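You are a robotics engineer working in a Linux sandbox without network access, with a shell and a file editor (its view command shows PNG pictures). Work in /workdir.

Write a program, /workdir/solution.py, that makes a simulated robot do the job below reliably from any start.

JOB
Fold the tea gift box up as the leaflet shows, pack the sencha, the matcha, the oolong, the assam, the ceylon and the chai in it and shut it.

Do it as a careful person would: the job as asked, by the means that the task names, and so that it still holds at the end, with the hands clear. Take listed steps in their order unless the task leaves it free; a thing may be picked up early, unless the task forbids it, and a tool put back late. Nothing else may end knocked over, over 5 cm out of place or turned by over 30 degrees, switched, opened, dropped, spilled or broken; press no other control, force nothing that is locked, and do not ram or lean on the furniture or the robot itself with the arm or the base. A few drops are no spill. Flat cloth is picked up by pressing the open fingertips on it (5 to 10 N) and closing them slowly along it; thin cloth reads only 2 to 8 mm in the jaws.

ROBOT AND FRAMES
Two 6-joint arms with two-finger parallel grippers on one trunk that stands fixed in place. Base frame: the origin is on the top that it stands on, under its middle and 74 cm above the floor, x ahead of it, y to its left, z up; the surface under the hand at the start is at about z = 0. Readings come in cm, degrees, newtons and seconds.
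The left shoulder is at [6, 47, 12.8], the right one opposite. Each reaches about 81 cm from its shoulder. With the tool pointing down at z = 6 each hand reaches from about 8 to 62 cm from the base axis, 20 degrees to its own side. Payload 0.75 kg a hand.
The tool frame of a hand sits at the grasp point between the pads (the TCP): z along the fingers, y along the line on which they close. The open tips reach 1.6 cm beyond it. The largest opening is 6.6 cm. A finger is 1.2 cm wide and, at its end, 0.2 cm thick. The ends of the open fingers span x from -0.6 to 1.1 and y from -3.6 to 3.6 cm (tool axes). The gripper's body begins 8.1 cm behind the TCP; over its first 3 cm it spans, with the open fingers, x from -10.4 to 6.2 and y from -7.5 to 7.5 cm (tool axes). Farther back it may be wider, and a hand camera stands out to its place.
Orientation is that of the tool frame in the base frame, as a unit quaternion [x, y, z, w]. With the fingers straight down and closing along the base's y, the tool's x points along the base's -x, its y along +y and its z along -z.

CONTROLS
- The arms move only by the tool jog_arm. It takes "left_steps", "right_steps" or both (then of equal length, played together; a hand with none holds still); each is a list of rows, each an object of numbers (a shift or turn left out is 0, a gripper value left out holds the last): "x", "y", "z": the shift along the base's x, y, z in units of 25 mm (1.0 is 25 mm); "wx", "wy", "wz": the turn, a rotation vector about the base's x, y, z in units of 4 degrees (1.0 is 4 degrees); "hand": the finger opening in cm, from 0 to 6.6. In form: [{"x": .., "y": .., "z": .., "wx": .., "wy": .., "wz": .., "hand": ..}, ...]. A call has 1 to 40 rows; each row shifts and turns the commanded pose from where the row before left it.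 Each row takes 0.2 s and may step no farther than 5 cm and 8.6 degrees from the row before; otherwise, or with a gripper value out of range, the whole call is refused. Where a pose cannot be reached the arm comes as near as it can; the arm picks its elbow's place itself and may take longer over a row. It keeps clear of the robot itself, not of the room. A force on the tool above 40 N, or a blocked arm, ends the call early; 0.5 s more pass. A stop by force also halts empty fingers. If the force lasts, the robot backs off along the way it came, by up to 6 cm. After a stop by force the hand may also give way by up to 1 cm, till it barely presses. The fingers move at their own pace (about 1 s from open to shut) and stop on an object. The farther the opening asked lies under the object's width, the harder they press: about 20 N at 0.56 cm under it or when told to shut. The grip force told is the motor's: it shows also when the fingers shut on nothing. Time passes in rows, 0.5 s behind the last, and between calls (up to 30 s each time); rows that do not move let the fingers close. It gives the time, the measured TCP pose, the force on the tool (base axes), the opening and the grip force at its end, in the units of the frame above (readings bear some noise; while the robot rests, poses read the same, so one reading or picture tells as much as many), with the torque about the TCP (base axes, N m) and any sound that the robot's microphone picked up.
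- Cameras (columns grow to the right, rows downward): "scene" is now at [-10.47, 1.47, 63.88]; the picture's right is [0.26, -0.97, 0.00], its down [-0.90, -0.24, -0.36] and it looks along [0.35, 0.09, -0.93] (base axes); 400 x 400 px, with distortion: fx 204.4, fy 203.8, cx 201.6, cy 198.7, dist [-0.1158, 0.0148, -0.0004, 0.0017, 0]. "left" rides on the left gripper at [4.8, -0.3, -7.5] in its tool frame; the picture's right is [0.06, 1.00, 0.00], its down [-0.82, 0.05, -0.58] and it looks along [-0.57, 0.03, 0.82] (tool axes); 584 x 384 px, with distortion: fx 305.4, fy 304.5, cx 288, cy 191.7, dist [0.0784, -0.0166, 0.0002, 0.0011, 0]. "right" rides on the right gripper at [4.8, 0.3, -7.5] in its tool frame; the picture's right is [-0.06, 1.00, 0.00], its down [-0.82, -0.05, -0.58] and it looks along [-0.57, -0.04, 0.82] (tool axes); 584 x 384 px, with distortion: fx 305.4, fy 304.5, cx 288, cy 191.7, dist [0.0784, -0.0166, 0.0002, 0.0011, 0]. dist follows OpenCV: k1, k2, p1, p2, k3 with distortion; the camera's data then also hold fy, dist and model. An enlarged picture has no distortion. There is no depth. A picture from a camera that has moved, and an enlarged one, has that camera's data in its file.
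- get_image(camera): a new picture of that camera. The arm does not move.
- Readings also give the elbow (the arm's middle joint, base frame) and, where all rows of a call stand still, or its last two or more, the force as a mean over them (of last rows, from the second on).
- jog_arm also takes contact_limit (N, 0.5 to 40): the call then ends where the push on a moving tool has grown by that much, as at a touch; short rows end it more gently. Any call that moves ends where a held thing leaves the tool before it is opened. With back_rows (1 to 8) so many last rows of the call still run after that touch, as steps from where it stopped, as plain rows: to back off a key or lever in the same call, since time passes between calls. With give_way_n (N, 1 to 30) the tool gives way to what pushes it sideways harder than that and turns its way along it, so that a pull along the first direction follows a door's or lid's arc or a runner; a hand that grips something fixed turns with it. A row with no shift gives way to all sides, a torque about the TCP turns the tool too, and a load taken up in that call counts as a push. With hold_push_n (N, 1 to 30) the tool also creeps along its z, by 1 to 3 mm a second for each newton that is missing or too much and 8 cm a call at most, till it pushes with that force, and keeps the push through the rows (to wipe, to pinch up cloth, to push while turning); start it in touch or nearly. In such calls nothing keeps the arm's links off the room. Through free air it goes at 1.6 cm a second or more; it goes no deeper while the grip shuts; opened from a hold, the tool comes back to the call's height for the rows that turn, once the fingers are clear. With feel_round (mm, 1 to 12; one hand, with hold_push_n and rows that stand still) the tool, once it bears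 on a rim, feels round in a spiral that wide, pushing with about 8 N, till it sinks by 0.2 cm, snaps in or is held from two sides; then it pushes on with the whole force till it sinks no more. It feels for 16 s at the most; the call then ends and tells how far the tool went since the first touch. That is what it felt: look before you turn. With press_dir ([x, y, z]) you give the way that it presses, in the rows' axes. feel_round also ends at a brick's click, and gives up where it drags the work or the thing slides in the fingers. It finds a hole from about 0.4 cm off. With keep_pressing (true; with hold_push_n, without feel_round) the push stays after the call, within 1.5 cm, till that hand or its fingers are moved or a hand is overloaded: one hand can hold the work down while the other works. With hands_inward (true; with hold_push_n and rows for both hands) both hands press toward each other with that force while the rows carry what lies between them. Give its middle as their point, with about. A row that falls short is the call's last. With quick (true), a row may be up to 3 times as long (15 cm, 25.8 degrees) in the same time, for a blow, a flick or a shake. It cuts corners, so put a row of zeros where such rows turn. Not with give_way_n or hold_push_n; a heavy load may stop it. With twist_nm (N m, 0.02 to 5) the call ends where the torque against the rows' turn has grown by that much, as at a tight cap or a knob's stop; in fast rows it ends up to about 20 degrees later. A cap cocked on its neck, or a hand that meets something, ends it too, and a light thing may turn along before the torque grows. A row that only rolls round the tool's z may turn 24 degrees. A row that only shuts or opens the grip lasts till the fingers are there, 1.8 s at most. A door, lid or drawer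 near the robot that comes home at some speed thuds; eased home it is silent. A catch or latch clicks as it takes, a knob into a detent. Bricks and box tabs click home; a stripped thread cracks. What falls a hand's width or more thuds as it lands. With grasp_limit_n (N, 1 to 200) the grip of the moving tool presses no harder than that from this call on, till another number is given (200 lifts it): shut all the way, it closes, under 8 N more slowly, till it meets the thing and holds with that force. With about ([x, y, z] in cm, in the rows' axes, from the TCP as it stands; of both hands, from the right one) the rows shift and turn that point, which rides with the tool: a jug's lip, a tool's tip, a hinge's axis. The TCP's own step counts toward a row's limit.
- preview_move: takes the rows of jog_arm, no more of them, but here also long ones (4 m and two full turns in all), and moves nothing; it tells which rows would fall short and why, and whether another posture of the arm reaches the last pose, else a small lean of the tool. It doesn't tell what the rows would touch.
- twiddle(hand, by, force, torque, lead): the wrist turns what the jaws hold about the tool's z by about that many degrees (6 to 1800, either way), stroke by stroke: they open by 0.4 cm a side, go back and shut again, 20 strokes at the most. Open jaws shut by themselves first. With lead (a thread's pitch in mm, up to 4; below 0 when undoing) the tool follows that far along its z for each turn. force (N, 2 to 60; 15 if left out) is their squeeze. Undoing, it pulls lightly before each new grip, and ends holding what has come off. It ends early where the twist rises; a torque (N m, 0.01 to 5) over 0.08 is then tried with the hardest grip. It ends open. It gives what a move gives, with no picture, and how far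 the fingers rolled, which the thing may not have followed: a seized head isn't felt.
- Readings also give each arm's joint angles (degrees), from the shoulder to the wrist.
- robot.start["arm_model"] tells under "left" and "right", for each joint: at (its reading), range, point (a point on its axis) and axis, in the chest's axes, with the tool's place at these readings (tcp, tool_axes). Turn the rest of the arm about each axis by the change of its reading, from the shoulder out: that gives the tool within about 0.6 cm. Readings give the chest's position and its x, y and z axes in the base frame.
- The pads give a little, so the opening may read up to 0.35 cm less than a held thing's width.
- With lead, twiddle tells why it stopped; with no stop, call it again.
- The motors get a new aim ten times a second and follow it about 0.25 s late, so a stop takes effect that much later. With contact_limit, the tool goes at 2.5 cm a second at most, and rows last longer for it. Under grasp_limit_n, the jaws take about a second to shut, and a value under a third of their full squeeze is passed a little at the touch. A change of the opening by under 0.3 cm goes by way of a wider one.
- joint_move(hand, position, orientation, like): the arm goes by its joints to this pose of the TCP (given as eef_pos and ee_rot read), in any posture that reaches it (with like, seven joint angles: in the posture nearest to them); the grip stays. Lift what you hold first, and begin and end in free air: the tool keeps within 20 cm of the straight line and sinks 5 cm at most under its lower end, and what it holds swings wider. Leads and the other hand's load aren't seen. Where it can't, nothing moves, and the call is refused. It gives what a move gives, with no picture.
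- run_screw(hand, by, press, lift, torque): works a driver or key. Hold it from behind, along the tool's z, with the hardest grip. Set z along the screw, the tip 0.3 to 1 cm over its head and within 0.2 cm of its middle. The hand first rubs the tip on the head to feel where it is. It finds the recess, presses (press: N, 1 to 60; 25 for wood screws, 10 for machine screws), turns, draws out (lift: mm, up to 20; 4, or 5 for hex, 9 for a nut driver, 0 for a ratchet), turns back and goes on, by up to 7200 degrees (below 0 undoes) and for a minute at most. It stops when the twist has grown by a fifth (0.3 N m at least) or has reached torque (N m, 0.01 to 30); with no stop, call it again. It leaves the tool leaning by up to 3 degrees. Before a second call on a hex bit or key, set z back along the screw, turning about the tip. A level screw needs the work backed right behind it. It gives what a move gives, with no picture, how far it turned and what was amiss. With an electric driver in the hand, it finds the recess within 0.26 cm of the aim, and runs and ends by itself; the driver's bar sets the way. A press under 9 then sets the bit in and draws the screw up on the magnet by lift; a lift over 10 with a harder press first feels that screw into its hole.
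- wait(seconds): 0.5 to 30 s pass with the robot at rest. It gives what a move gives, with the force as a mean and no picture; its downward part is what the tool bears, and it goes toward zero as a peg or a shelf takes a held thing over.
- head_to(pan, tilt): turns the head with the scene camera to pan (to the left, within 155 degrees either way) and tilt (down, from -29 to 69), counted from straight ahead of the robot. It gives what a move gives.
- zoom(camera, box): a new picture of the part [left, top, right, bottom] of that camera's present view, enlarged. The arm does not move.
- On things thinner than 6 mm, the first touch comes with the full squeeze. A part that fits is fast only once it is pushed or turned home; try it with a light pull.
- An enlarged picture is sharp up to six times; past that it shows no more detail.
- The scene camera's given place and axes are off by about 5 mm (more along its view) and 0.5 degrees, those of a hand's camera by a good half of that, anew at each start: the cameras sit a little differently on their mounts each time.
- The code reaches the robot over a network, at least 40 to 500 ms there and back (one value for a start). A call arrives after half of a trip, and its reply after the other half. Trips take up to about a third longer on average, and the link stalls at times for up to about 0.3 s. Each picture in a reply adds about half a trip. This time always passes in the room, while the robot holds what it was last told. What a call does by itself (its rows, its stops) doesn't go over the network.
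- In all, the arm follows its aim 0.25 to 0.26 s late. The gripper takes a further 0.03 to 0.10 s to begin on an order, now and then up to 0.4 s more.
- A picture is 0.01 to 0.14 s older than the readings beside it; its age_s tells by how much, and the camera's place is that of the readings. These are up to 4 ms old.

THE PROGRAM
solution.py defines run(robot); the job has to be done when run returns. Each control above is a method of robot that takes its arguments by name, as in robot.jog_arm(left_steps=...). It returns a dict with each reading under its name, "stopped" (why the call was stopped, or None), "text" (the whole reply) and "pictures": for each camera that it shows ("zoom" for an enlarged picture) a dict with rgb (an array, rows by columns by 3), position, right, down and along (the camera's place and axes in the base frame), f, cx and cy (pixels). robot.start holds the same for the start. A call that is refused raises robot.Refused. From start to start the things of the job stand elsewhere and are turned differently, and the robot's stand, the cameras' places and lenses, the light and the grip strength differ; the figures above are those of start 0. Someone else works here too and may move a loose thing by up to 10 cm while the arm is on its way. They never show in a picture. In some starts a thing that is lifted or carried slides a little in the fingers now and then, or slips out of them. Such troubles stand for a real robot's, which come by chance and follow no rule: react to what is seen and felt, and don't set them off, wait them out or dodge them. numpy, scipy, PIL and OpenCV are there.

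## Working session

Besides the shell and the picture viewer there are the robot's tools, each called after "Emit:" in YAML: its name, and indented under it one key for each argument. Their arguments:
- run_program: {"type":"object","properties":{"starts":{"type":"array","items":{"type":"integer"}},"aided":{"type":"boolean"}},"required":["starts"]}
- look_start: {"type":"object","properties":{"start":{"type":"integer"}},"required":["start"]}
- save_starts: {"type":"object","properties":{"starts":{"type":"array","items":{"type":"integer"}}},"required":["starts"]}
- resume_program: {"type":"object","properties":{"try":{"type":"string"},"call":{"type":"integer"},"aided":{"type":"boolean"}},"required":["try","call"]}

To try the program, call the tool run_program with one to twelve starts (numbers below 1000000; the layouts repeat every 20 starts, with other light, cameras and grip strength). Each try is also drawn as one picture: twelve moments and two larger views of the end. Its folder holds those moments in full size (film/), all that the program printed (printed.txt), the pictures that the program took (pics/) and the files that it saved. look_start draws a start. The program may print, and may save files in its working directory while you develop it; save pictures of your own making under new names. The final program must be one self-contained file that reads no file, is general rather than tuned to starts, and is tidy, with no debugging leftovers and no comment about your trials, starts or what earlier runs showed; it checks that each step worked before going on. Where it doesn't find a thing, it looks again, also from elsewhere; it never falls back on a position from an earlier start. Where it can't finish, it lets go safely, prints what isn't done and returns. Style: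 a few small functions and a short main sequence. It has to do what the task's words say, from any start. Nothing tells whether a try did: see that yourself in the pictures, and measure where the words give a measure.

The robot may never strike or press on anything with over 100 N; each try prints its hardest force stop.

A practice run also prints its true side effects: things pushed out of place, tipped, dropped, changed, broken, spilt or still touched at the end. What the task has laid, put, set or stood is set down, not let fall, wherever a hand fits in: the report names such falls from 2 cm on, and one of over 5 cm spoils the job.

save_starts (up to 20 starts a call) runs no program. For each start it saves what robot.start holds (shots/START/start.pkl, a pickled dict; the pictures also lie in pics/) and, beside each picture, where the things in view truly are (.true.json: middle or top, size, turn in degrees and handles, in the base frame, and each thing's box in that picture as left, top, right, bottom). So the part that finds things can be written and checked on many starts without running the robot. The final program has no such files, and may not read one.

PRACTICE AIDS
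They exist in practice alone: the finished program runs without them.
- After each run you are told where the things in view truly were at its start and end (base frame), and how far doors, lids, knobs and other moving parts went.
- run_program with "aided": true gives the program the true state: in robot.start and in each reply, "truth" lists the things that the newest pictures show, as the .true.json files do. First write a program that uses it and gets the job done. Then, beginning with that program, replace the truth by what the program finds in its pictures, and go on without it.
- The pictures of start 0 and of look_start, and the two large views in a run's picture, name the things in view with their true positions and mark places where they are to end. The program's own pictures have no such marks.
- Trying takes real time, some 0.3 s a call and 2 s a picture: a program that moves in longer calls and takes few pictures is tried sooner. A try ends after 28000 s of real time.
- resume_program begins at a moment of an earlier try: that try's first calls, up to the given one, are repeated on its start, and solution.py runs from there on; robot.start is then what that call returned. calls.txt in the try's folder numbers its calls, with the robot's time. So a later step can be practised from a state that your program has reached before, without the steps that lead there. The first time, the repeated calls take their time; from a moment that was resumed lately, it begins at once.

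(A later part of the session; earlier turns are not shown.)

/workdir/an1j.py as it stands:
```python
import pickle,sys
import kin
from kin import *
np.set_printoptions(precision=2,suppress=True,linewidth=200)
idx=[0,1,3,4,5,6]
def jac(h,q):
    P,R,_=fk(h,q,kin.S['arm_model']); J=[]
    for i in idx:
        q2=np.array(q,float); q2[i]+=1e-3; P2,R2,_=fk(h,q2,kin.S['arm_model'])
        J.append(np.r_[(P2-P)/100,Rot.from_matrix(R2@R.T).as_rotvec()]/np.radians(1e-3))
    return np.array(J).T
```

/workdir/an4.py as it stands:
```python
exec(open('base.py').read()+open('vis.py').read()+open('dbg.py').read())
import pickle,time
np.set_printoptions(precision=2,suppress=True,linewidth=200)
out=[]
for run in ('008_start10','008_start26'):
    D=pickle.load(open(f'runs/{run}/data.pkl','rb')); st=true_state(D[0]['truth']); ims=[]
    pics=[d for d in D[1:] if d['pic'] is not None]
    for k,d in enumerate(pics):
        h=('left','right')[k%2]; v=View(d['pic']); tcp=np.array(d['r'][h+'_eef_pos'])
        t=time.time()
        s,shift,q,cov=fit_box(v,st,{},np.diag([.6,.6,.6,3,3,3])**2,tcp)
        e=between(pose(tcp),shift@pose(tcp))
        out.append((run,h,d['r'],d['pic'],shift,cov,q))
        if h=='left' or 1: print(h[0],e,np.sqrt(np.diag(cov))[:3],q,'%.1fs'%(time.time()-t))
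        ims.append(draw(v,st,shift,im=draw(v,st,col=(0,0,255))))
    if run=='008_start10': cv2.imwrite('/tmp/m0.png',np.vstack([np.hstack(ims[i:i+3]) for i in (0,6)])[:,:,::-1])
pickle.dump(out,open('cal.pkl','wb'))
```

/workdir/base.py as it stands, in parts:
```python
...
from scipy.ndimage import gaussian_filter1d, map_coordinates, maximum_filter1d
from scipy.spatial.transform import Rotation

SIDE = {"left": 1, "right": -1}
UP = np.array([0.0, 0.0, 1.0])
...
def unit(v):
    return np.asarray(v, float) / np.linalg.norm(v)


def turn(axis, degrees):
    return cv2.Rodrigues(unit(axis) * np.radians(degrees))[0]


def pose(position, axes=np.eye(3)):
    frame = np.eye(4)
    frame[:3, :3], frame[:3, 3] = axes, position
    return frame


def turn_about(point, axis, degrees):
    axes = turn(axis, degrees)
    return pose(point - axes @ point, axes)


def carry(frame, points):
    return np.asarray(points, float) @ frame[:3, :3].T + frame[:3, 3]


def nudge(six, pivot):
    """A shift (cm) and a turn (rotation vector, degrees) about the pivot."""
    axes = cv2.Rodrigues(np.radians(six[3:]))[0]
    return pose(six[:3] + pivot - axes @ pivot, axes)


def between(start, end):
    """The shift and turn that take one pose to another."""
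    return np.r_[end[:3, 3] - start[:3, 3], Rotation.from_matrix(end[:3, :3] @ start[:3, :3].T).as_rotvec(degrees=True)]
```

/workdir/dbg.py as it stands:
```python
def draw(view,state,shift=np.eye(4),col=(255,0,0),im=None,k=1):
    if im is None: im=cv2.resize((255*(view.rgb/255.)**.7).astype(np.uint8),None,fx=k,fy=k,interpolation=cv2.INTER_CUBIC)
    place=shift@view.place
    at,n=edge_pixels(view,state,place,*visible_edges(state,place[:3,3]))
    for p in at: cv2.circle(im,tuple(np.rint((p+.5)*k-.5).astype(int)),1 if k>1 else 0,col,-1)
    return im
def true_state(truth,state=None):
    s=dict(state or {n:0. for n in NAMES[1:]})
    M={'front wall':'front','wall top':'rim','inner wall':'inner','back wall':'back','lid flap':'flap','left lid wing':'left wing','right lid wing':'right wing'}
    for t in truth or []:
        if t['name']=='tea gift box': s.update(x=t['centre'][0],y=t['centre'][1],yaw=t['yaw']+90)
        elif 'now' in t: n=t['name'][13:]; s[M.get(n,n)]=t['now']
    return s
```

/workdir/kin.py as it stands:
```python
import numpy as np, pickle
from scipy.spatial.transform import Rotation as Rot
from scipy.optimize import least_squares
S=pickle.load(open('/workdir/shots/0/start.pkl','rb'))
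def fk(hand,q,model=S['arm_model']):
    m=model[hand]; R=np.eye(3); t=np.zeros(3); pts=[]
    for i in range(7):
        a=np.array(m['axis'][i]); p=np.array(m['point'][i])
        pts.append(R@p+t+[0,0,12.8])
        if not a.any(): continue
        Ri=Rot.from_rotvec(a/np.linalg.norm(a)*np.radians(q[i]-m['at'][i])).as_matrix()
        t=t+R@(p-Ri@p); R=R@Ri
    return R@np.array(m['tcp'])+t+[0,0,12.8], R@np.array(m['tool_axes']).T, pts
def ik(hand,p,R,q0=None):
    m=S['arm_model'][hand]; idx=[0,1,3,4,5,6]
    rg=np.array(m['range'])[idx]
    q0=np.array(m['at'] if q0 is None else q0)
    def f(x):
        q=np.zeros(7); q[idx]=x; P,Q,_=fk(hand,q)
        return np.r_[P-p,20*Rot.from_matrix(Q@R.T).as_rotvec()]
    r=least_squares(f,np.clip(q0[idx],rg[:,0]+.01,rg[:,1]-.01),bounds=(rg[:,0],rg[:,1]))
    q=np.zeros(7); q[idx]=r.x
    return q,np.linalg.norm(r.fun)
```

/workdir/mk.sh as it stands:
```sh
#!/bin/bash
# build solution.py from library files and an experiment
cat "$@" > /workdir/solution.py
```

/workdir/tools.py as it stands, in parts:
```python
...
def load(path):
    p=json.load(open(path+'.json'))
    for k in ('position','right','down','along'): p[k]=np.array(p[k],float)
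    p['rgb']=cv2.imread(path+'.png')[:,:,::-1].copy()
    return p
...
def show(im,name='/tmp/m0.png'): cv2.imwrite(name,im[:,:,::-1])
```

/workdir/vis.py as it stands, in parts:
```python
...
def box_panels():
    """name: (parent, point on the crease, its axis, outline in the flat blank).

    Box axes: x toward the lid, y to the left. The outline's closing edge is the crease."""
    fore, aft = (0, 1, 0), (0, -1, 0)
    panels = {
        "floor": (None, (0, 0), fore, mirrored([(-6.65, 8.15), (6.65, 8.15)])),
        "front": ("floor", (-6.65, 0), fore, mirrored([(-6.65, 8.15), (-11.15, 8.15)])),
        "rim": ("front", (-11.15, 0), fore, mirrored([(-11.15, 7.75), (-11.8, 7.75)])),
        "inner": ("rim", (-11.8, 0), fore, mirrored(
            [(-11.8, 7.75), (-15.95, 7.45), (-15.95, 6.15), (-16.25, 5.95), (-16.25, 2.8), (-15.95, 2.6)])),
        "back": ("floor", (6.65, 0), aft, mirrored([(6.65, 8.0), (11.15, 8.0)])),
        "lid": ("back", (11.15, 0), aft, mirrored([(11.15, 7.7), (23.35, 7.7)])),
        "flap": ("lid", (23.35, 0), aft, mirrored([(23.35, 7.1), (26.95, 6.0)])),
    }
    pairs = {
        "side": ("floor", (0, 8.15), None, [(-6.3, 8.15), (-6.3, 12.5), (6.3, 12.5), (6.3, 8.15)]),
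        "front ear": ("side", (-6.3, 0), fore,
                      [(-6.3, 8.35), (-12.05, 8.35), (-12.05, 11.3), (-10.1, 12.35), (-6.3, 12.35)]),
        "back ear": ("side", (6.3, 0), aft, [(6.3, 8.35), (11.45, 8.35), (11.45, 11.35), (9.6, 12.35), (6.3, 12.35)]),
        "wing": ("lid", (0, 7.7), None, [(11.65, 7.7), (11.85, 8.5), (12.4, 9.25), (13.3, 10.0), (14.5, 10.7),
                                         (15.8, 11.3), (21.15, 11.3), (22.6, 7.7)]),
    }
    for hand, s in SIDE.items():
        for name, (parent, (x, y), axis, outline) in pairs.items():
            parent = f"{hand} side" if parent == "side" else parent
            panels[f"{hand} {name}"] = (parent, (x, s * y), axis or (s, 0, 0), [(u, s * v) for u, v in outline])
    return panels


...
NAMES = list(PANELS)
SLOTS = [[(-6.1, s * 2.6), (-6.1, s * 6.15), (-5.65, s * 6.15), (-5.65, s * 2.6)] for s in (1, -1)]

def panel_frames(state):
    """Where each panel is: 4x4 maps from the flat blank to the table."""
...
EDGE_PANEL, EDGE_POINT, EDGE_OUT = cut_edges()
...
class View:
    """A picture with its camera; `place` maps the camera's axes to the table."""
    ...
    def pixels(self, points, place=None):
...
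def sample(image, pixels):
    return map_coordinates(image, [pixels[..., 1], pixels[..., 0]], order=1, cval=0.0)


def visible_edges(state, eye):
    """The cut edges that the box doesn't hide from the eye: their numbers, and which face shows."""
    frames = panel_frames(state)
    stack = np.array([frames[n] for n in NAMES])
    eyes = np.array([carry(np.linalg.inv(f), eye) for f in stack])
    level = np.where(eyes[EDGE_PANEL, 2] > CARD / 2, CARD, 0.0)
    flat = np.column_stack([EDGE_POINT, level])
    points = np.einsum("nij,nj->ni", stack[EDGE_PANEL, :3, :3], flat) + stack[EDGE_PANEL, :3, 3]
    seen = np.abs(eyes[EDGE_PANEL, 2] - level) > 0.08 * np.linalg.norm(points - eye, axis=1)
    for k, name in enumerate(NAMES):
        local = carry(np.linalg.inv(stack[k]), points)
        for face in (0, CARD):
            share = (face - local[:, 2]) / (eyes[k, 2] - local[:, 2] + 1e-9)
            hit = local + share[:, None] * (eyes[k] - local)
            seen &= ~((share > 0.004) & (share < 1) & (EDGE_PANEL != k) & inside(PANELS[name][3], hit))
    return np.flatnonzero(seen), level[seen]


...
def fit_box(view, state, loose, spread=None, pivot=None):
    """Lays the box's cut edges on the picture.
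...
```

```bash
cd /workdir && python3 - <<'EOF'
s=open('vis.py').read()
s=s.replace("[(6.65, 8.0), (11.15, 8.0)]","[(6.65, 8.07), (11.15, 8.07)]")
s=s.replace('(11.15, 7.7), (23.35, 7.7)','(11.15, 7.7), (23.4, 7.7)').replace('(23.35, 0)','(23.4, 0)').replace('(23.35, 7.1), (26.95, 6.0)','(23.4, 7.1), (27.0, 6.0)')
s=s.replace("""(11.65, 7.7), (11.85, 8.5), (12.4, 9.25), (13.3, 10.0), (14.5, 10.7),
                                         (15.8, 11.3), (21.15, 11.3), (22.6, 7.7)""","""(11.65, 7.7), (11.9, 8.45), (12.4, 9.2), (13.3, 10.0), (14.45, 10.7),
                                         (15.75, 11.3), (21.25, 11.3), (22.6, 7.7)""")
s=s.replace("(-5.65, s * 6.15), (-5.65, s * 2.6)","(-5.68, s * 6.2), (-5.68, s * 2.6)").replace("(-6.1, s * 2.6), (-6.1, s * 6.15)","(-6.13, s * 2.6), (-6.13, s * 6.2)")
s=s.replace("""    for k, name in enumerate(NAMES):
        local""","""    seen &= (EDGE_PANEL != NAMES.index("flap")) | (EDGE_POINT[:, 0] < 25.5) | (points[:, 2] > 2)  # under the leaflet
    for k, name in enumerate(NAMES):
        local""")
open('vis.py','w').write(s)
EOF
python3 an4.py >/dev/null; cat > an7.py <<'EOF'
exec(open('base.py').read()+open('vis.py').read()+open('dbg.py').read())
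import pickle,kin
from an1j import jac,idx
np.set_printoptions(precision=2,suppress=True,linewidth=200)
p,M,C=pickle.load(open('finger.pkl','rb')); cal=pickle.load(open('cal.pkl','rb'))
def tool(d,h): return pose(d[h+'_eef_pos'],Rotation.from_quat(d[h+'_ee_rot']).as_matrix())
for run in ('008_start10','008_start26'):
  for h in SIDE:
    A=[];Y=[];Wt=[];Q=[]
    for ru,hh,r,pic,shift,cov,q in cal:
        if ru!=run or hh!=h or r[h+'_width']<6: continue
        mount=nudge(C[run+h],M[h][:3,3])@M[h]
        true=shift@View(pic).place@np.linalg.inv(mount); e=between(tool(r,h),true)
        J=jac(h,np.array(r[h+'_joint angles'])); J=np.vstack([J[:3]*100*np.pi/180,J[3:]])
        W=np.linalg.inv(np.linalg.cholesky(cov+np.diag([.05]*3+[.4]*3)**2))
        A.append(J);Y.append(e);Wt.append(W);Q.append(r[h+'_joint angles'])
    for name,ext in (('joints',lambda J:J),('joints+xyz+yaw',lambda J:np.hstack([J,np.eye(6)[:,:3]]))):
        AA=np.vstack([W@ext(J) for J,W in zip(A,Wt)]); YY=np.concatenate([W@e for e,W in zip(Y,Wt)])
        x=np.linalg.lstsq(AA,YY,rcond=None)[0]; res=np.array([e-ext(J)@x for J,e in zip(A,Y)])
        print(run,h,name,x,'rms res',np.sqrt((res**2).mean(0)),'raw',np.sqrt((np.array(Y)**2).mean(0)))
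    if h=='left':
        for J,e,q in zip(A,Y,Q): print('    ',e,np.linalg.solve(J,e),np.array(q)[idx].round(0))
EOF
python3 an7.py
```

```text
008_start10 left joints [ 0.27  0.25 -0.34  1.52 -0.87 -1.38] rms res [0.06 0.11 0.09 0.26 0.47 0.22] raw [0.28 0.59 0.14 1.44 0.77 0.65]
008_start10 left joints+xyz+yaw [-1.21 -0.2  -0.11  1.75 -0.71 -2.89 -0.64 -0.4  -0.17] rms res [0.05 0.06 0.05 0.28 0.23 0.18] raw [0.28 0.59 0.14 1.44 0.77 0.65]
     [-0.38 -0.64 -0.01 -1.56  0.38 -0.86] [ 0.5   0.1   0.12  1.23 -1.46 -0.92] [ 67. -15. 127.   4.  59.  65.]
     [-0.15 -0.63  0.06 -1.48 -0.43 -0.24] [ 0.69  0.2   0.08  0.73 -1.81 -0.34] [ 65. -10. 138.  13.  35.  56.]
     [ 0.22 -0.44  0.17 -1.05 -1.46  0.77] [ 1.2  -0.02  0.19  2.48 -2.51 -1.71] [ 54. -19. 153.  60.  25.   4.]
     [ 0.01 -0.72  0.21 -1.39 -0.56 -0.26] [ 0.68  0.58 -0.37  1.15 -1.69 -1.01] [ 69. -22. 151.  25.  25. -11.]
     [ 0.   -0.66  0.19 -1.59 -0.53 -0.29] [ 0.47  0.34 -0.11  1.77 -1.66 -1.69] [ 62. -16. 141.  28.  32. -49.]
     [-0.25 -0.58  0.09 -1.82  0.23 -0.75] [ 0.14 -0.18  0.26  1.82 -1.26 -1.71] [ 54.  -1. 122.   7.  52.  20.]
     [-0.58 -0.32 -0.22 -0.7   1.38 -1.03] [ 0.26 -0.    0.11  1.27 -1.29 -1.01] [ 91.  -6. 125. -23.  64. 101.]
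     [-0.26 -0.55  0.04 -1.52 -0.31 -0.59] [ 0.51 -0.22  0.44  0.97 -1.55 -0.73] [ 54.  -5. 118.  10.  56.  89.]
     [-0.18 -0.65  0.07 -1.55 -0.5  -0.49] [ 0.73  0.15  0.09  0.82 -1.82 -0.63] [ 65.  -9. 138.  13.  35.  56.]
008_start10 right joints [ 0.24  1.1  -0.96 -1.87  1.1   2.72] rms res [0.12 0.09 0.13 0.36 0.43 0.16] raw [0.27 0.2  0.43 1.41 0.96 1.18]
008_start10 right joints+xyz+yaw [ 0.14 -0.61  0.86 -1.79  1.16  2.59  0.21  0.89 -0.26] rms res [0.08 0.07 0.12 0.39 0.46 0.17] raw [0.27 0.2  0.43 1.41 0.96 1.18]
008_start26 left joints [ 1.28  1.44 -1.25 -3.21  0.69  0.09] rms res [0.12 0.15 0.11 0.53 0.26 0.14] raw [0.33 0.29 0.36 1.63 1.93 3.05]
008_start26 left joints+xyz+yaw [ 0.39  0.13  0.02 -3.03  0.64 -0.84 -0.02 -0.72 -0.03] rms res [0.06 0.11 0.05 0.44 0.11 0.13] raw [0.33 0.29 0.36 1.63 1.93 3.05]
     [ 0.48 -0.09 -0.3   1.92 -2.38 -2.36] [ 1.3   1.25 -0.71 -3.27 -0.09  0.14] [ 60. -18. 130.   6.  60.  52.]
     [ 0.09 -0.16 -0.35  1.67 -1.84 -3.23] [ 1.25  1.27 -0.9  -3.08  0.11 -0.08] [ 58. -13. 140.  19.  38.  40.]
     [-0.39 -0.32 -0.56  1.61 -1.38 -3.54] [ 1.94  1.62 -0.8  -1.94 -0.64 -0.85] [ 43. -20. 153.  59.  35.  -9.]
     [-0.01 -0.29 -0.39  1.62 -1.75 -3.53] [ 1.41  1.94 -1.14 -2.55 -0.16 -0.71] [ 58. -25. 153.  34.  33. -32.]
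     [-0.1  -0.25 -0.45  1.75 -1.72 -3.38] [ 1.41  1.51 -1.02 -2.78  0.08 -0.41] [ 54. -18. 143.  34.  37. -65.]
     [ 0.13 -0.1  -0.24  2.17 -1.51 -2.87] [ 1.36  1.01 -0.96 -3.07  0.63  0.17] [ 50.  -2. 124.   9.  52.  10.]
     [ 0.7  -0.64  0.2   0.68 -2.83 -2.6 ] [ 0.52  1.17 -0.85 -3.26  0.09 -0.51] [ 88. -12. 132. -23.  60.  94.]
     [ 0.21  0.25 -0.33  1.15 -1.84 -2.47] [ 0.48  0.13  0.32 -2.04 -0.57 -1.32] [ 49.  -6. 120.  12.  57.  79.]
     [ 0.14 -0.15 -0.33  1.66 -1.71 -3.2 ] [ 1.09  1.29 -0.97 -2.98  0.24 -0.21] [ 58. -12. 140.  19.  38.  39.]
008_start26 right joints [-0.03  0.73 -0.9  -0.69  1.09  2.06] rms res [0.11 0.08 0.07 0.4  0.15 0.08] raw [0.21 0.13 0.24 0.82 0.97 1.38]
008_start26 right joints+xyz+yaw [ 0.12 -0.44  0.28 -0.63  1.15  2.16  0.3   0.53 -0.26] rms res [0.06 0.07 0.06 0.42 0.18 0.06] raw [0.21 0.13 0.24 0.82 0.97 1.38]
```

```bash
cd /workdir && cat > arm.py <<'EOF'
# ---------------------------------------------------------------- the arms

JOINTS = [0, 1, 3, 4, 5, 6]  # the third of the seven readings is no joint
LAG = np.array([0.2, 0.55, 0.55, 0.4, 0.45, 0.25])  # degrees that friction keeps each joint behind its aim
STIFFNESS = np.array([1.5, 3.0, 3.0, 0.35, 1.0, 0.3])  # N m per degree
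PLAY = np.diag([0.08, 0.08, 0.08, 0.4, 0.4, 0.3]) ** 2  # how far the hand strays from its calibration
TIP = np.array([0.39, 0.0, 1.56])  # the middle of the shut fingers' end, in the tool frame
OPEN = 6.6


class Failure(Exception):
    """A step of the job can't be done."""


def finger_edges(width):
    """Points on the fingers' outlines as the hand camera sees them, the edges' directions and the finger's side."""
    lines = [((0.88, 0, 1.55), (-0.1, 0, 1.57)), ((-0.1, 0, 1.57), (-1.6, 0.41, -2.5)),
             ((1.49, 1.51, -1.5), (0.88, 0.2, 1.55))]
    rows = [(((1 - t) * a + t * b + (0, width / 2, 0)) * (1, s, 1), (b - a) * (1, s, 1), s)
            for s in (1, -1) for a, b in np.array(lines) for t in np.linspace(0.15, 0.85, 10)]
    return map(np.array, zip(*rows))


def camera_mount(view, tool, width):
    """The hand camera's place in the tool frame, found from where the fingers show."""
    mount = np.linalg.inv(tool) @ view.place
    points, along, side = finger_edges(width)
    shift = np.zeros(3)
    for reach in (25, 10, 4):
        at, on, *moved = (view.pixels(points + d, pose(shift) @ mount) for d in (0, 0.01 * along, *(-0.01 * np.eye(3))))
        normal = (on - at) @ [[0, 1], [-1, 0]] * side[:, None]
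        normal /= np.linalg.norm(normal, axis=1, keepdims=True)
        steps = np.arange(-reach, reach + 1)
        light = sample(view.light, at[:, None] + steps[None, :, None] * normal[:, None])
        rise = np.maximum(np.diff(light), 0) * (light[:, :-1] < 0.5)
        peak = rise * (np.abs(np.arange(2 * reach) - rise.argmax(1)[:, None]) <= 2)
        off = peak @ (steps[:-1] + 0.5) / (peak.sum(1) + 1e-9)
        slopes = np.stack([((m - at) * normal).sum(1) / 0.01 for m in moved], 1)
        good = peak.sum(1) > 0.1
        shift += least_squares(lambda d: np.r_[(slopes @ d - off)[good], (shift + d) / 0.3], np.zeros(3), loss="cauchy").x
    return pose(shift) @ mount


class Arm:
    """One arm: where its hand truly is, and which aims take it along a way."""

    def __init__(self, hand, start):
        self.hand, self.side = hand, SIDE[hand]
        model = start["arm_model"][hand]
        self.zero, self.range, self.axes, self.points = (
            np.array(model[k], float)[JOINTS] for k in ("at", "range", "axis", "point"))
        self.points += start["chest position"]
        self.home = pose(np.add(model["tcp"], start["chest position"]),
                         Rotation.from_matrix(np.transpose(model["tool_axes"])).as_matrix())
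        self.bias = np.zeros(9)  # of the six joints and of the arm's foot
        self.bias_spread = np.diag([1.2, 1.2, 1.2, 2.5, 2, 2.5, 0.6, 0.6, 0.3]) ** 2
        self.stray = np.zeros(6)
        self.sag = np.zeros(6)
        self.drag = np.zeros(6)
        self.read(start)
        self.aim, self.goal, self.wish = self.reading, self.tool, self.joints
        self.mount = camera_mount(View(start["pictures"][hand]), self.reading, self.width)

    def chain(self, joints):
        """The tool's pose at these joint angles, and how each joint shifts and turns it (per degree)."""
        frame, axes, points = np.eye(4), [], []
        for axis, point, angle in zip(self.axes, self.points, joints - self.zero):
            axes.append(frame[:3, :3] @ axis)
            points.append(carry(frame, point))
            frame = frame @ turn_about(point, axis, angle)
        tool = frame @ self.home
        return tool, np.hstack([np.radians(np.cross(axes, tool[:3, 3] - points)), axes]).T

    def solve(self, target, joints):
        """The joint angles near the given ones that put the tool at the target."""
        weight = np.array([1, 1, 1, 0.3, 0.3, 0.3])
        for _ in range(40):
            tool, slopes = self.chain(joints)
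            miss, slopes = between(tool, target) * weight, slopes * weight[:, None]
            if np.abs(miss).max() < 0.004:
                break
            step = np.linalg.solve(slopes.T @ slopes + 2e-4 * np.eye(6), slopes.T @ miss)
            joints = np.clip(joints + step / max(1, np.abs(step).max() / 15), *self.range.T)
        return joints

    def true_pose(self, joints):
        tool = pose(self.bias[6:]) @ self.chain(joints + self.bias[:6])[0]
        return nudge(self.stray, tool[:3, 3]) @ tool

    def joints_for(self, target, joints):
        target = pose(-self.bias[6:]) @ nudge(-self.stray, target[:3, 3]) @ target
        return self.solve(target, joints + self.bias[:6]) - self.bias[:6]

    def read(self, reply):
        self.reading = pose(reply[self.hand + "_eef_pos"], Rotation.from_quat(reply[self.hand + "_ee_rot"]).as_matrix())
        self.joints = self.solve(self.reading, np.array(reply[self.hand + "_joint angles"])[JOINTS])
        self.tool = self.true_pose(self.joints)
        self.width = reply[self.hand + "_width"]
        self.force = np.array(reply[self.hand + "_wrist_force"])

    def rows(self, way, push, width):
        """Rows that take the tool through these true poses, pushing with that force, in spite of friction."""
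        rows, joints = [], self.joints
        for target in way:
            self.wish = self.joints_for(target, joints)
            self.drag = np.clip(self.drag + (self.wish - joints) / 0.12, -1, 1)
            joints = self.wish
            lean = np.degrees(self.chain(joints)[1][:3].T @ push) / 100 / STIFFNESS
            aim = self.chain(joints + LAG * self.drag + self.sag + lean)[0]
            step = between(self.aim, aim)
            step /= max(1, np.linalg.norm(step[:3]) / 4.9, np.linalg.norm(step[3:]) / 8.5)
            self.aim = nudge(step, self.aim[:3, 3]) @ self.aim
            rows.append(dict(zip(("x", "y", "z", "wx", "wy", "wz"), (step / [2.5, 2.5, 2.5, 4, 4, 4]).tolist())))
            if width is not None:
                rows[-1]["hand"] = width
        self.goal = way[-1]
        return rows

    def learn_sag(self):
        """After a move through free air: aims off by what the joints fell short."""
        self.sag = np.clip(self.sag + 0.5 * np.clip(self.wish - self.joints, -0.6, 0.6), -1.5, 1.5)

    def tip(self, offset=0.0):
        return carry(self.tool, TIP + (0, offset, 0))


def hand_pose(tip, pointing, closing, offset=0.0):
    """The tool's pose with the fingers' end (or a point `offset` beside it) at `tip`."""
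    z = unit(pointing)
    y = unit(closing - z * np.dot(closing, z))
    axes = np.column_stack([np.cross(y, z), y, z])
    return pose(tip - axes @ (TIP + (0, offset, 0)), axes)


class Station:
    """The robot with its two arms, and what is known of the box."""

    def __init__(self, robot):
        self.robot = robot
        self.arms = {hand: Arm(hand, robot.start) for hand in SIDE}
        self.box = {name: 0.0 for name in NAMES[1:]}

    def take(self, reply):
        for arm in self.arms.values():
            arm.read(reply)
        return reply

    def frame(self, panel="floor"):
        return panel_frames(self.box)[panel]

    def move(self, ways, step=4.0, push=None, width=None, free=False, **options):
        """Moves hands through lists of true poses, in step with each other; `step` is cm a row."""
        ways = {hand: [self.arms[hand].goal] + list(way) for hand, way in ways.items()}
        dense = {hand: [] for hand in ways}
        for k in range(1, max(map(len, ways.values()))):
            legs = {hand: (way[min(k - 1, len(way) - 1)], way[min(k, len(way) - 1)]) for hand, way in ways.items()}
            spans = {hand: between(*leg) for hand, leg in legs.items()}
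            count = int(np.ceil(max(max(np.linalg.norm(s[:3]) / step, np.linalg.norm(s[3:]) / 7, 0.5) for s in spans.values())))
            for hand, (start, _) in legs.items():
                dense[hand] += [nudge(spans[hand] * i / count, start[:3, 3]) @ start for i in range(1, count + 1)]
        for first in range(0, len(next(iter(dense.values()))), 40):
            rows = {hand + "_steps": self.arms[hand].rows(way[first:first + 40], (push or {}).get(hand, np.zeros(3)),
                                                         (width or {}).get(hand)) for hand, way in dense.items()}
            reply = self.take(self.robot.jog_arm(**rows, **options))
            if reply["stopped"]:
                for hand in ways:
                    self.arms[hand].aim, self.arms[hand].goal = self.arms[hand].reading, self.arms[hand].tool
                return reply
        if free:
            for hand in ways:
                self.arms[hand].learn_sag()
        return reply

    def settle(self, hands, within=0.1):
        """Corrects hands that stand in free air till they are at their goals."""
        for _ in range(3):
            off = [h for h in hands if np.linalg.norm(self.arms[h].tool[:3, 3] - self.arms[h].goal[:3, 3]) > within]
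            if not off:
                return
            self.move({hand: [self.arms[hand].goal] for hand in off}, free=True)

    def hand_view(self, hand):
        arm = self.arms[hand]
        view = View(self.take(self.robot.get_image(camera=hand))["pictures"][hand])
        view.place = arm.tool @ arm.mount
        return view

    def calibrate(self, hand):
        """Learns from the blank in the hand's picture how the arm truly stands."""
        arm = self.arms[hand]
        arm.stray = np.zeros(6)
        view = self.hand_view(hand)
        slopes = np.hstack([arm.chain(arm.joints)[1], np.eye(6)[:, :3]])
        spread = slopes @ arm.bias_spread @ slopes.T + PLAY
        _, shift, quality, left = fit_box(view, self.box, {}, spread, arm.tool[:3, 3])
        seen = shift @ arm.tool
        gain = arm.bias_spread @ slopes.T @ np.linalg.inv(spread)
        arm.bias += gain @ between(arm.tool, seen)
        arm.bias_spread -= gain @ (spread - left) @ gain.T
        arm.stray = between(arm.true_pose(arm.joints), seen)
        arm.tool = arm.goal = seen
        return quality
EOF
sed -i 's/^from scipy.spatial/from scipy.optimize import least_squares\nfrom scipy.spatial/' base.py
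cat >> dbg.py <<'EOF'
import pickle
np.set_printoptions(precision=2,suppress=True,linewidth=200)
def fm(v,n=2): return ','.join(f'{x:.{n}f}' for x in v)
def log(*a):
    with open('log.txt','a') as f: print(*a,file=f)
SHORT={'left side':'LS','right side':'RS','left front ear':'LFE','right front ear':'RFE','left back ear':'LBE','right back ear':'RBE','left wing':'LW','right wing':'RW'}
def brief(s): return ' '.join(f'{SHORT.get(k,k)}={v:.1f}' if k in('x','y') else f'{SHORT.get(k,k)}={v:.0f}' for k,v in s.items() if abs(v)>.6 and k in s)
class Spy:
    """wraps robot: counts calls, keeps truth"""
    def __init__(s,robot): s.robot=robot; s.start=robot.start; s.n=0; s.Refused=robot.Refused; s.true=true_state(robot.start.get('truth')); s.last=robot.start; s.seen={}; s.data=[]
    def __getattr__(s,name):
        def call(**kw):
            s.n+=1; r=getattr(s.robot,name)(**kw); s.last=r
            s.true=true_state(r.get('truth'),s.true); s.seen={k:v for k,v in true_state(r.get('truth'),{'_':0}).items() if k!='_'}
            extra=[l for l in r['text'].split('\n') if l and not l.startswith(('time_s','left','right','chest','head','stopped','stops so','taken')) and 'times; it has' not in l]
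            if r.get('stopped'): log('  STOP',r['stopped'][:150])
            if extra: log('  ',str(extra)[:200])
            return r
        return call
def trace(st,label='',hands=('left','right')):
    F=np.linalg.inv(st.frame()) if 'x' in st.box else np.eye(4); out=[]
    for h in hands:
        a=st.arms[h]; out.append(f"{h[0]} {fm(carry(F,a.tip()))} e {fm(F[:3,:3]@(a.tip()-carry(a.goal,TIP)))} F {fm(F[:3,:3]@a.force,0)} w{a.width:.1f}")
    log(f"#{st.robot.n} {st.robot.last.get('time_s','')} {label}",' | '.join(out),'|',brief(st.robot.seen))
def traced(st):
    mv=st.move
    def move(ways,*a,**k):
        r=mv(ways,*a,**k); trace(st,'',list(ways))
        st.robot.data.append({h:dict(aim=st.arms[h].aim,q=st.arms[h].joints,wish=st.arms[h].wish,drag=st.arms[h].drag,sag=st.arms[h].sag,F=r[h+'_wrist_force'],T=r[h+'_torque'],free=k.get('free',False)) for h in ways})
        return r
    st.move=move
def dump(st): pickle.dump(st.robot.data,open('data.pkl','wb'))
EOF
cat > e5.py <<'EOF'
def run(robot):
    robot=Spy(robot); st=Station(robot); traced(st); st.box.update(robot.true); L,R=st.arms['left'],st.arms['right']
    log(L.mount[:3,3],R.mount[:3,3])
    def P(s,x,y,z,tilt,yaw=0,off=0.):
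        A=turn([1,0,0],-s*tilt)@turn(UP,s*yaw)
        return st.frame()@hand_pose(np.array([x,s*y,z]),A@-UP,A@[0,1,0],s*off)
    for h,a in st.arms.items():
        T=P(a.side,0,14,14,10)
        q=Rotation.from_matrix(T[:3,:3]).as_quat()
        st.take(robot.joint_move(hand=h,position=T[:3,3].tolist(),orientation=q.tolist()))
        a.aim=a.goal=T; log(h,between(T,a.reading)); a.drag[:]=0
    for p in ((0,12,10,10,0),(-4,11,6,20,-70),(0,11,4,20,0)):
        st.move({'left':[P(1,*p)],'right':[P(-1,*p)]},free=True)
        for h in SIDE: log(h,st.calibrate(h),st.arms[h].bias,st.arms[h].stray)
    st.move({'left':[P(1,0,12.75,1,20,0,3.3)],'right':[P(-1,0,3,1.5,30,-90)]},width={'right':0},free=True)
    st.settle(['left'])
    log(st.calibrate('left'),L.stray)
    st.move({'left':[P(1,0,12.7,0,20,0,3.3)],'right':[P(-1,0,3,.3,30,-90)]},step=.4,push={'left':-2*UP,'right':-12*UP})
    B=st.frame()[:3,:3]
    st.move({'left':[P(1,0,12.5,0,20,0,3.3)]},push={'left':B@[0,-12,-1]})
    def edge(th,r=4.35): t=np.radians(th); return P(1,0,8.15+r*np.cos(t),.1+r*np.sin(t),20,0,3.3)
    for th in (5,12,20,30,45):
        t=np.radians(th); st.move({'left':[edge(th)]},step=.25,push={'left':B@[0,-np.cos(t),-np.sin(t)]*12})
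    st.hand_view('left')
    st.move({'left':[edge(45,6)]},step=.5)
    robot.wait(seconds=2); trace(st)
    st.hand_view('left')
    dump(st)
EOF
./mk.sh base.py vis.py arm.py dbg.py e5.py
cat > fake.py <<'EOF'
"""kinematic stand-in for the robot, to catch coding errors offline"""
import pickle,numpy as np,sys,os
from scipy.spatial.transform import Rotation
class Refused(Exception): pass
class Fake:
    Refused=Refused
    def __init__(s,S,n=1):
        import json
        s.S=S; s.start=pickle.load(open(f'/workdir/shots/{n}/start.pkl','rb')); s.start['truth']=json.load(open(f'/workdir/shots/{n}/pics/000_scene.true.json'))['things']
        s.r=dict(s.start); s.arms={h:S.Arm(h,s.start) for h in S.SIDE}; s.t=0; s.trail=[]
    def set(s,h,T):
        a=s.arms[h]; q=a.solve(T,a.joints); A=a.chain(q)[0]; e=s.S.between(A,T)
        if np.abs(e).max()>.1: print('UNREACHED',h,T[:3,3].round(1),e.round(1),q.round(0))
        if np.abs(q-a.joints).max()>30: print('JUMP',h,T[:3,3].round(1),(q-a.joints).round(0),q.round(0))
        a.aim=T; a.joints=q; s.r[h+'_eef_pos']=list(A[:3,3]); s.r[h+'_ee_rot']=list(Rotation.from_matrix(A[:3,:3]).as_quat()); s.r[h+'_joint angles']=list(np.insert(q,2,0))
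    def reply(s): s.r['time_s']=round(s.t,1); return dict(s.r)
    def jog_arm(s,left_steps=None,right_steps=None,**k):
        for h,rows in (('left',left_steps),('right',right_steps)):
            for row in rows or []:
                v=np.array([row.get(k,0) for k in ('x','y','z','wx','wy','wz')])*[2.5,2.5,2.5,4,4,4]
                assert np.linalg.norm(v[:3])<=5 and np.linalg.norm(v[3:])<=8.6 and len(rows)<=40
                a=s.arms[h]; s.set(h,s.S.nudge(v,a.aim[:3,3])@a.aim)
                if 'hand' in row: s.r[h+'_width']=row['hand']
        s.t+=.2*len(left_steps or right_steps)+.7
        return s.reply()
    def joint_move(s,hand,position,orientation,**k):
        s.arms[hand].joints=s.arms[hand].solve(s.S.pose(position,Rotation.from_quat(orientation).as_matrix()),s.arms[hand].joints)
        s.set(hand,s.S.pose(position,Rotation.from_quat(orientation).as_matrix())); return s.reply()
    def __getattr__(s,n): return lambda **k: s.reply()
if __name__=='__main__':
    sys.path.insert(0,'/workdir'); import solution as S
    os.makedirs('/tmp/f',exist_ok=True); os.chdir('/tmp/f'); open('log.txt','w')
    S.fit_box=lambda view,state,loose,spread=None,pivot=None:(state,np.eye(4),(200,200),np.eye(6+len(loose))*1e-3)
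    f=Fake(S,int(sys.argv[1]) if len(sys.argv)>1 else 1); S.run(f); print('time',f.t)
EOF
python3 fake.py; tail -5 /tmp/f/log.txt
```

```text
time 24.1
#21 19.4  l 0.10,7.64,3.89 e 0.10,-1.50,1.18 F -1,0,0 w6.6 | x=16.7 y=9.0 yaw=3
#22 20.9  l -0.11,7.63,4.26 e -0.11,-1.19,0.86 F -1,0,0 w6.6 | x=16.7 y=9.0 yaw=3
#23 22.6  l -0.27,7.53,4.53 e -0.27,-0.60,0.23 F -1,0,0 w6.6 | x=16.7 y=9.0 yaw=3
#25 24.1  l -0.07,9.85,5.38 e -0.07,0.56,-0.09 F -1,0,0 w6.6 | x=16.7 y=9.0 yaw=3
#26 24.1  l -0.07,9.85,5.38 e -0.07,0.56,-0.09 F -1,0,0 w6.6 | r -0.44,-5.27,-3.20 e -0.44,-2.27,-3.50 F -0,-1,-0 w0.0 | x=16.7 y=9.0 yaw=3
```

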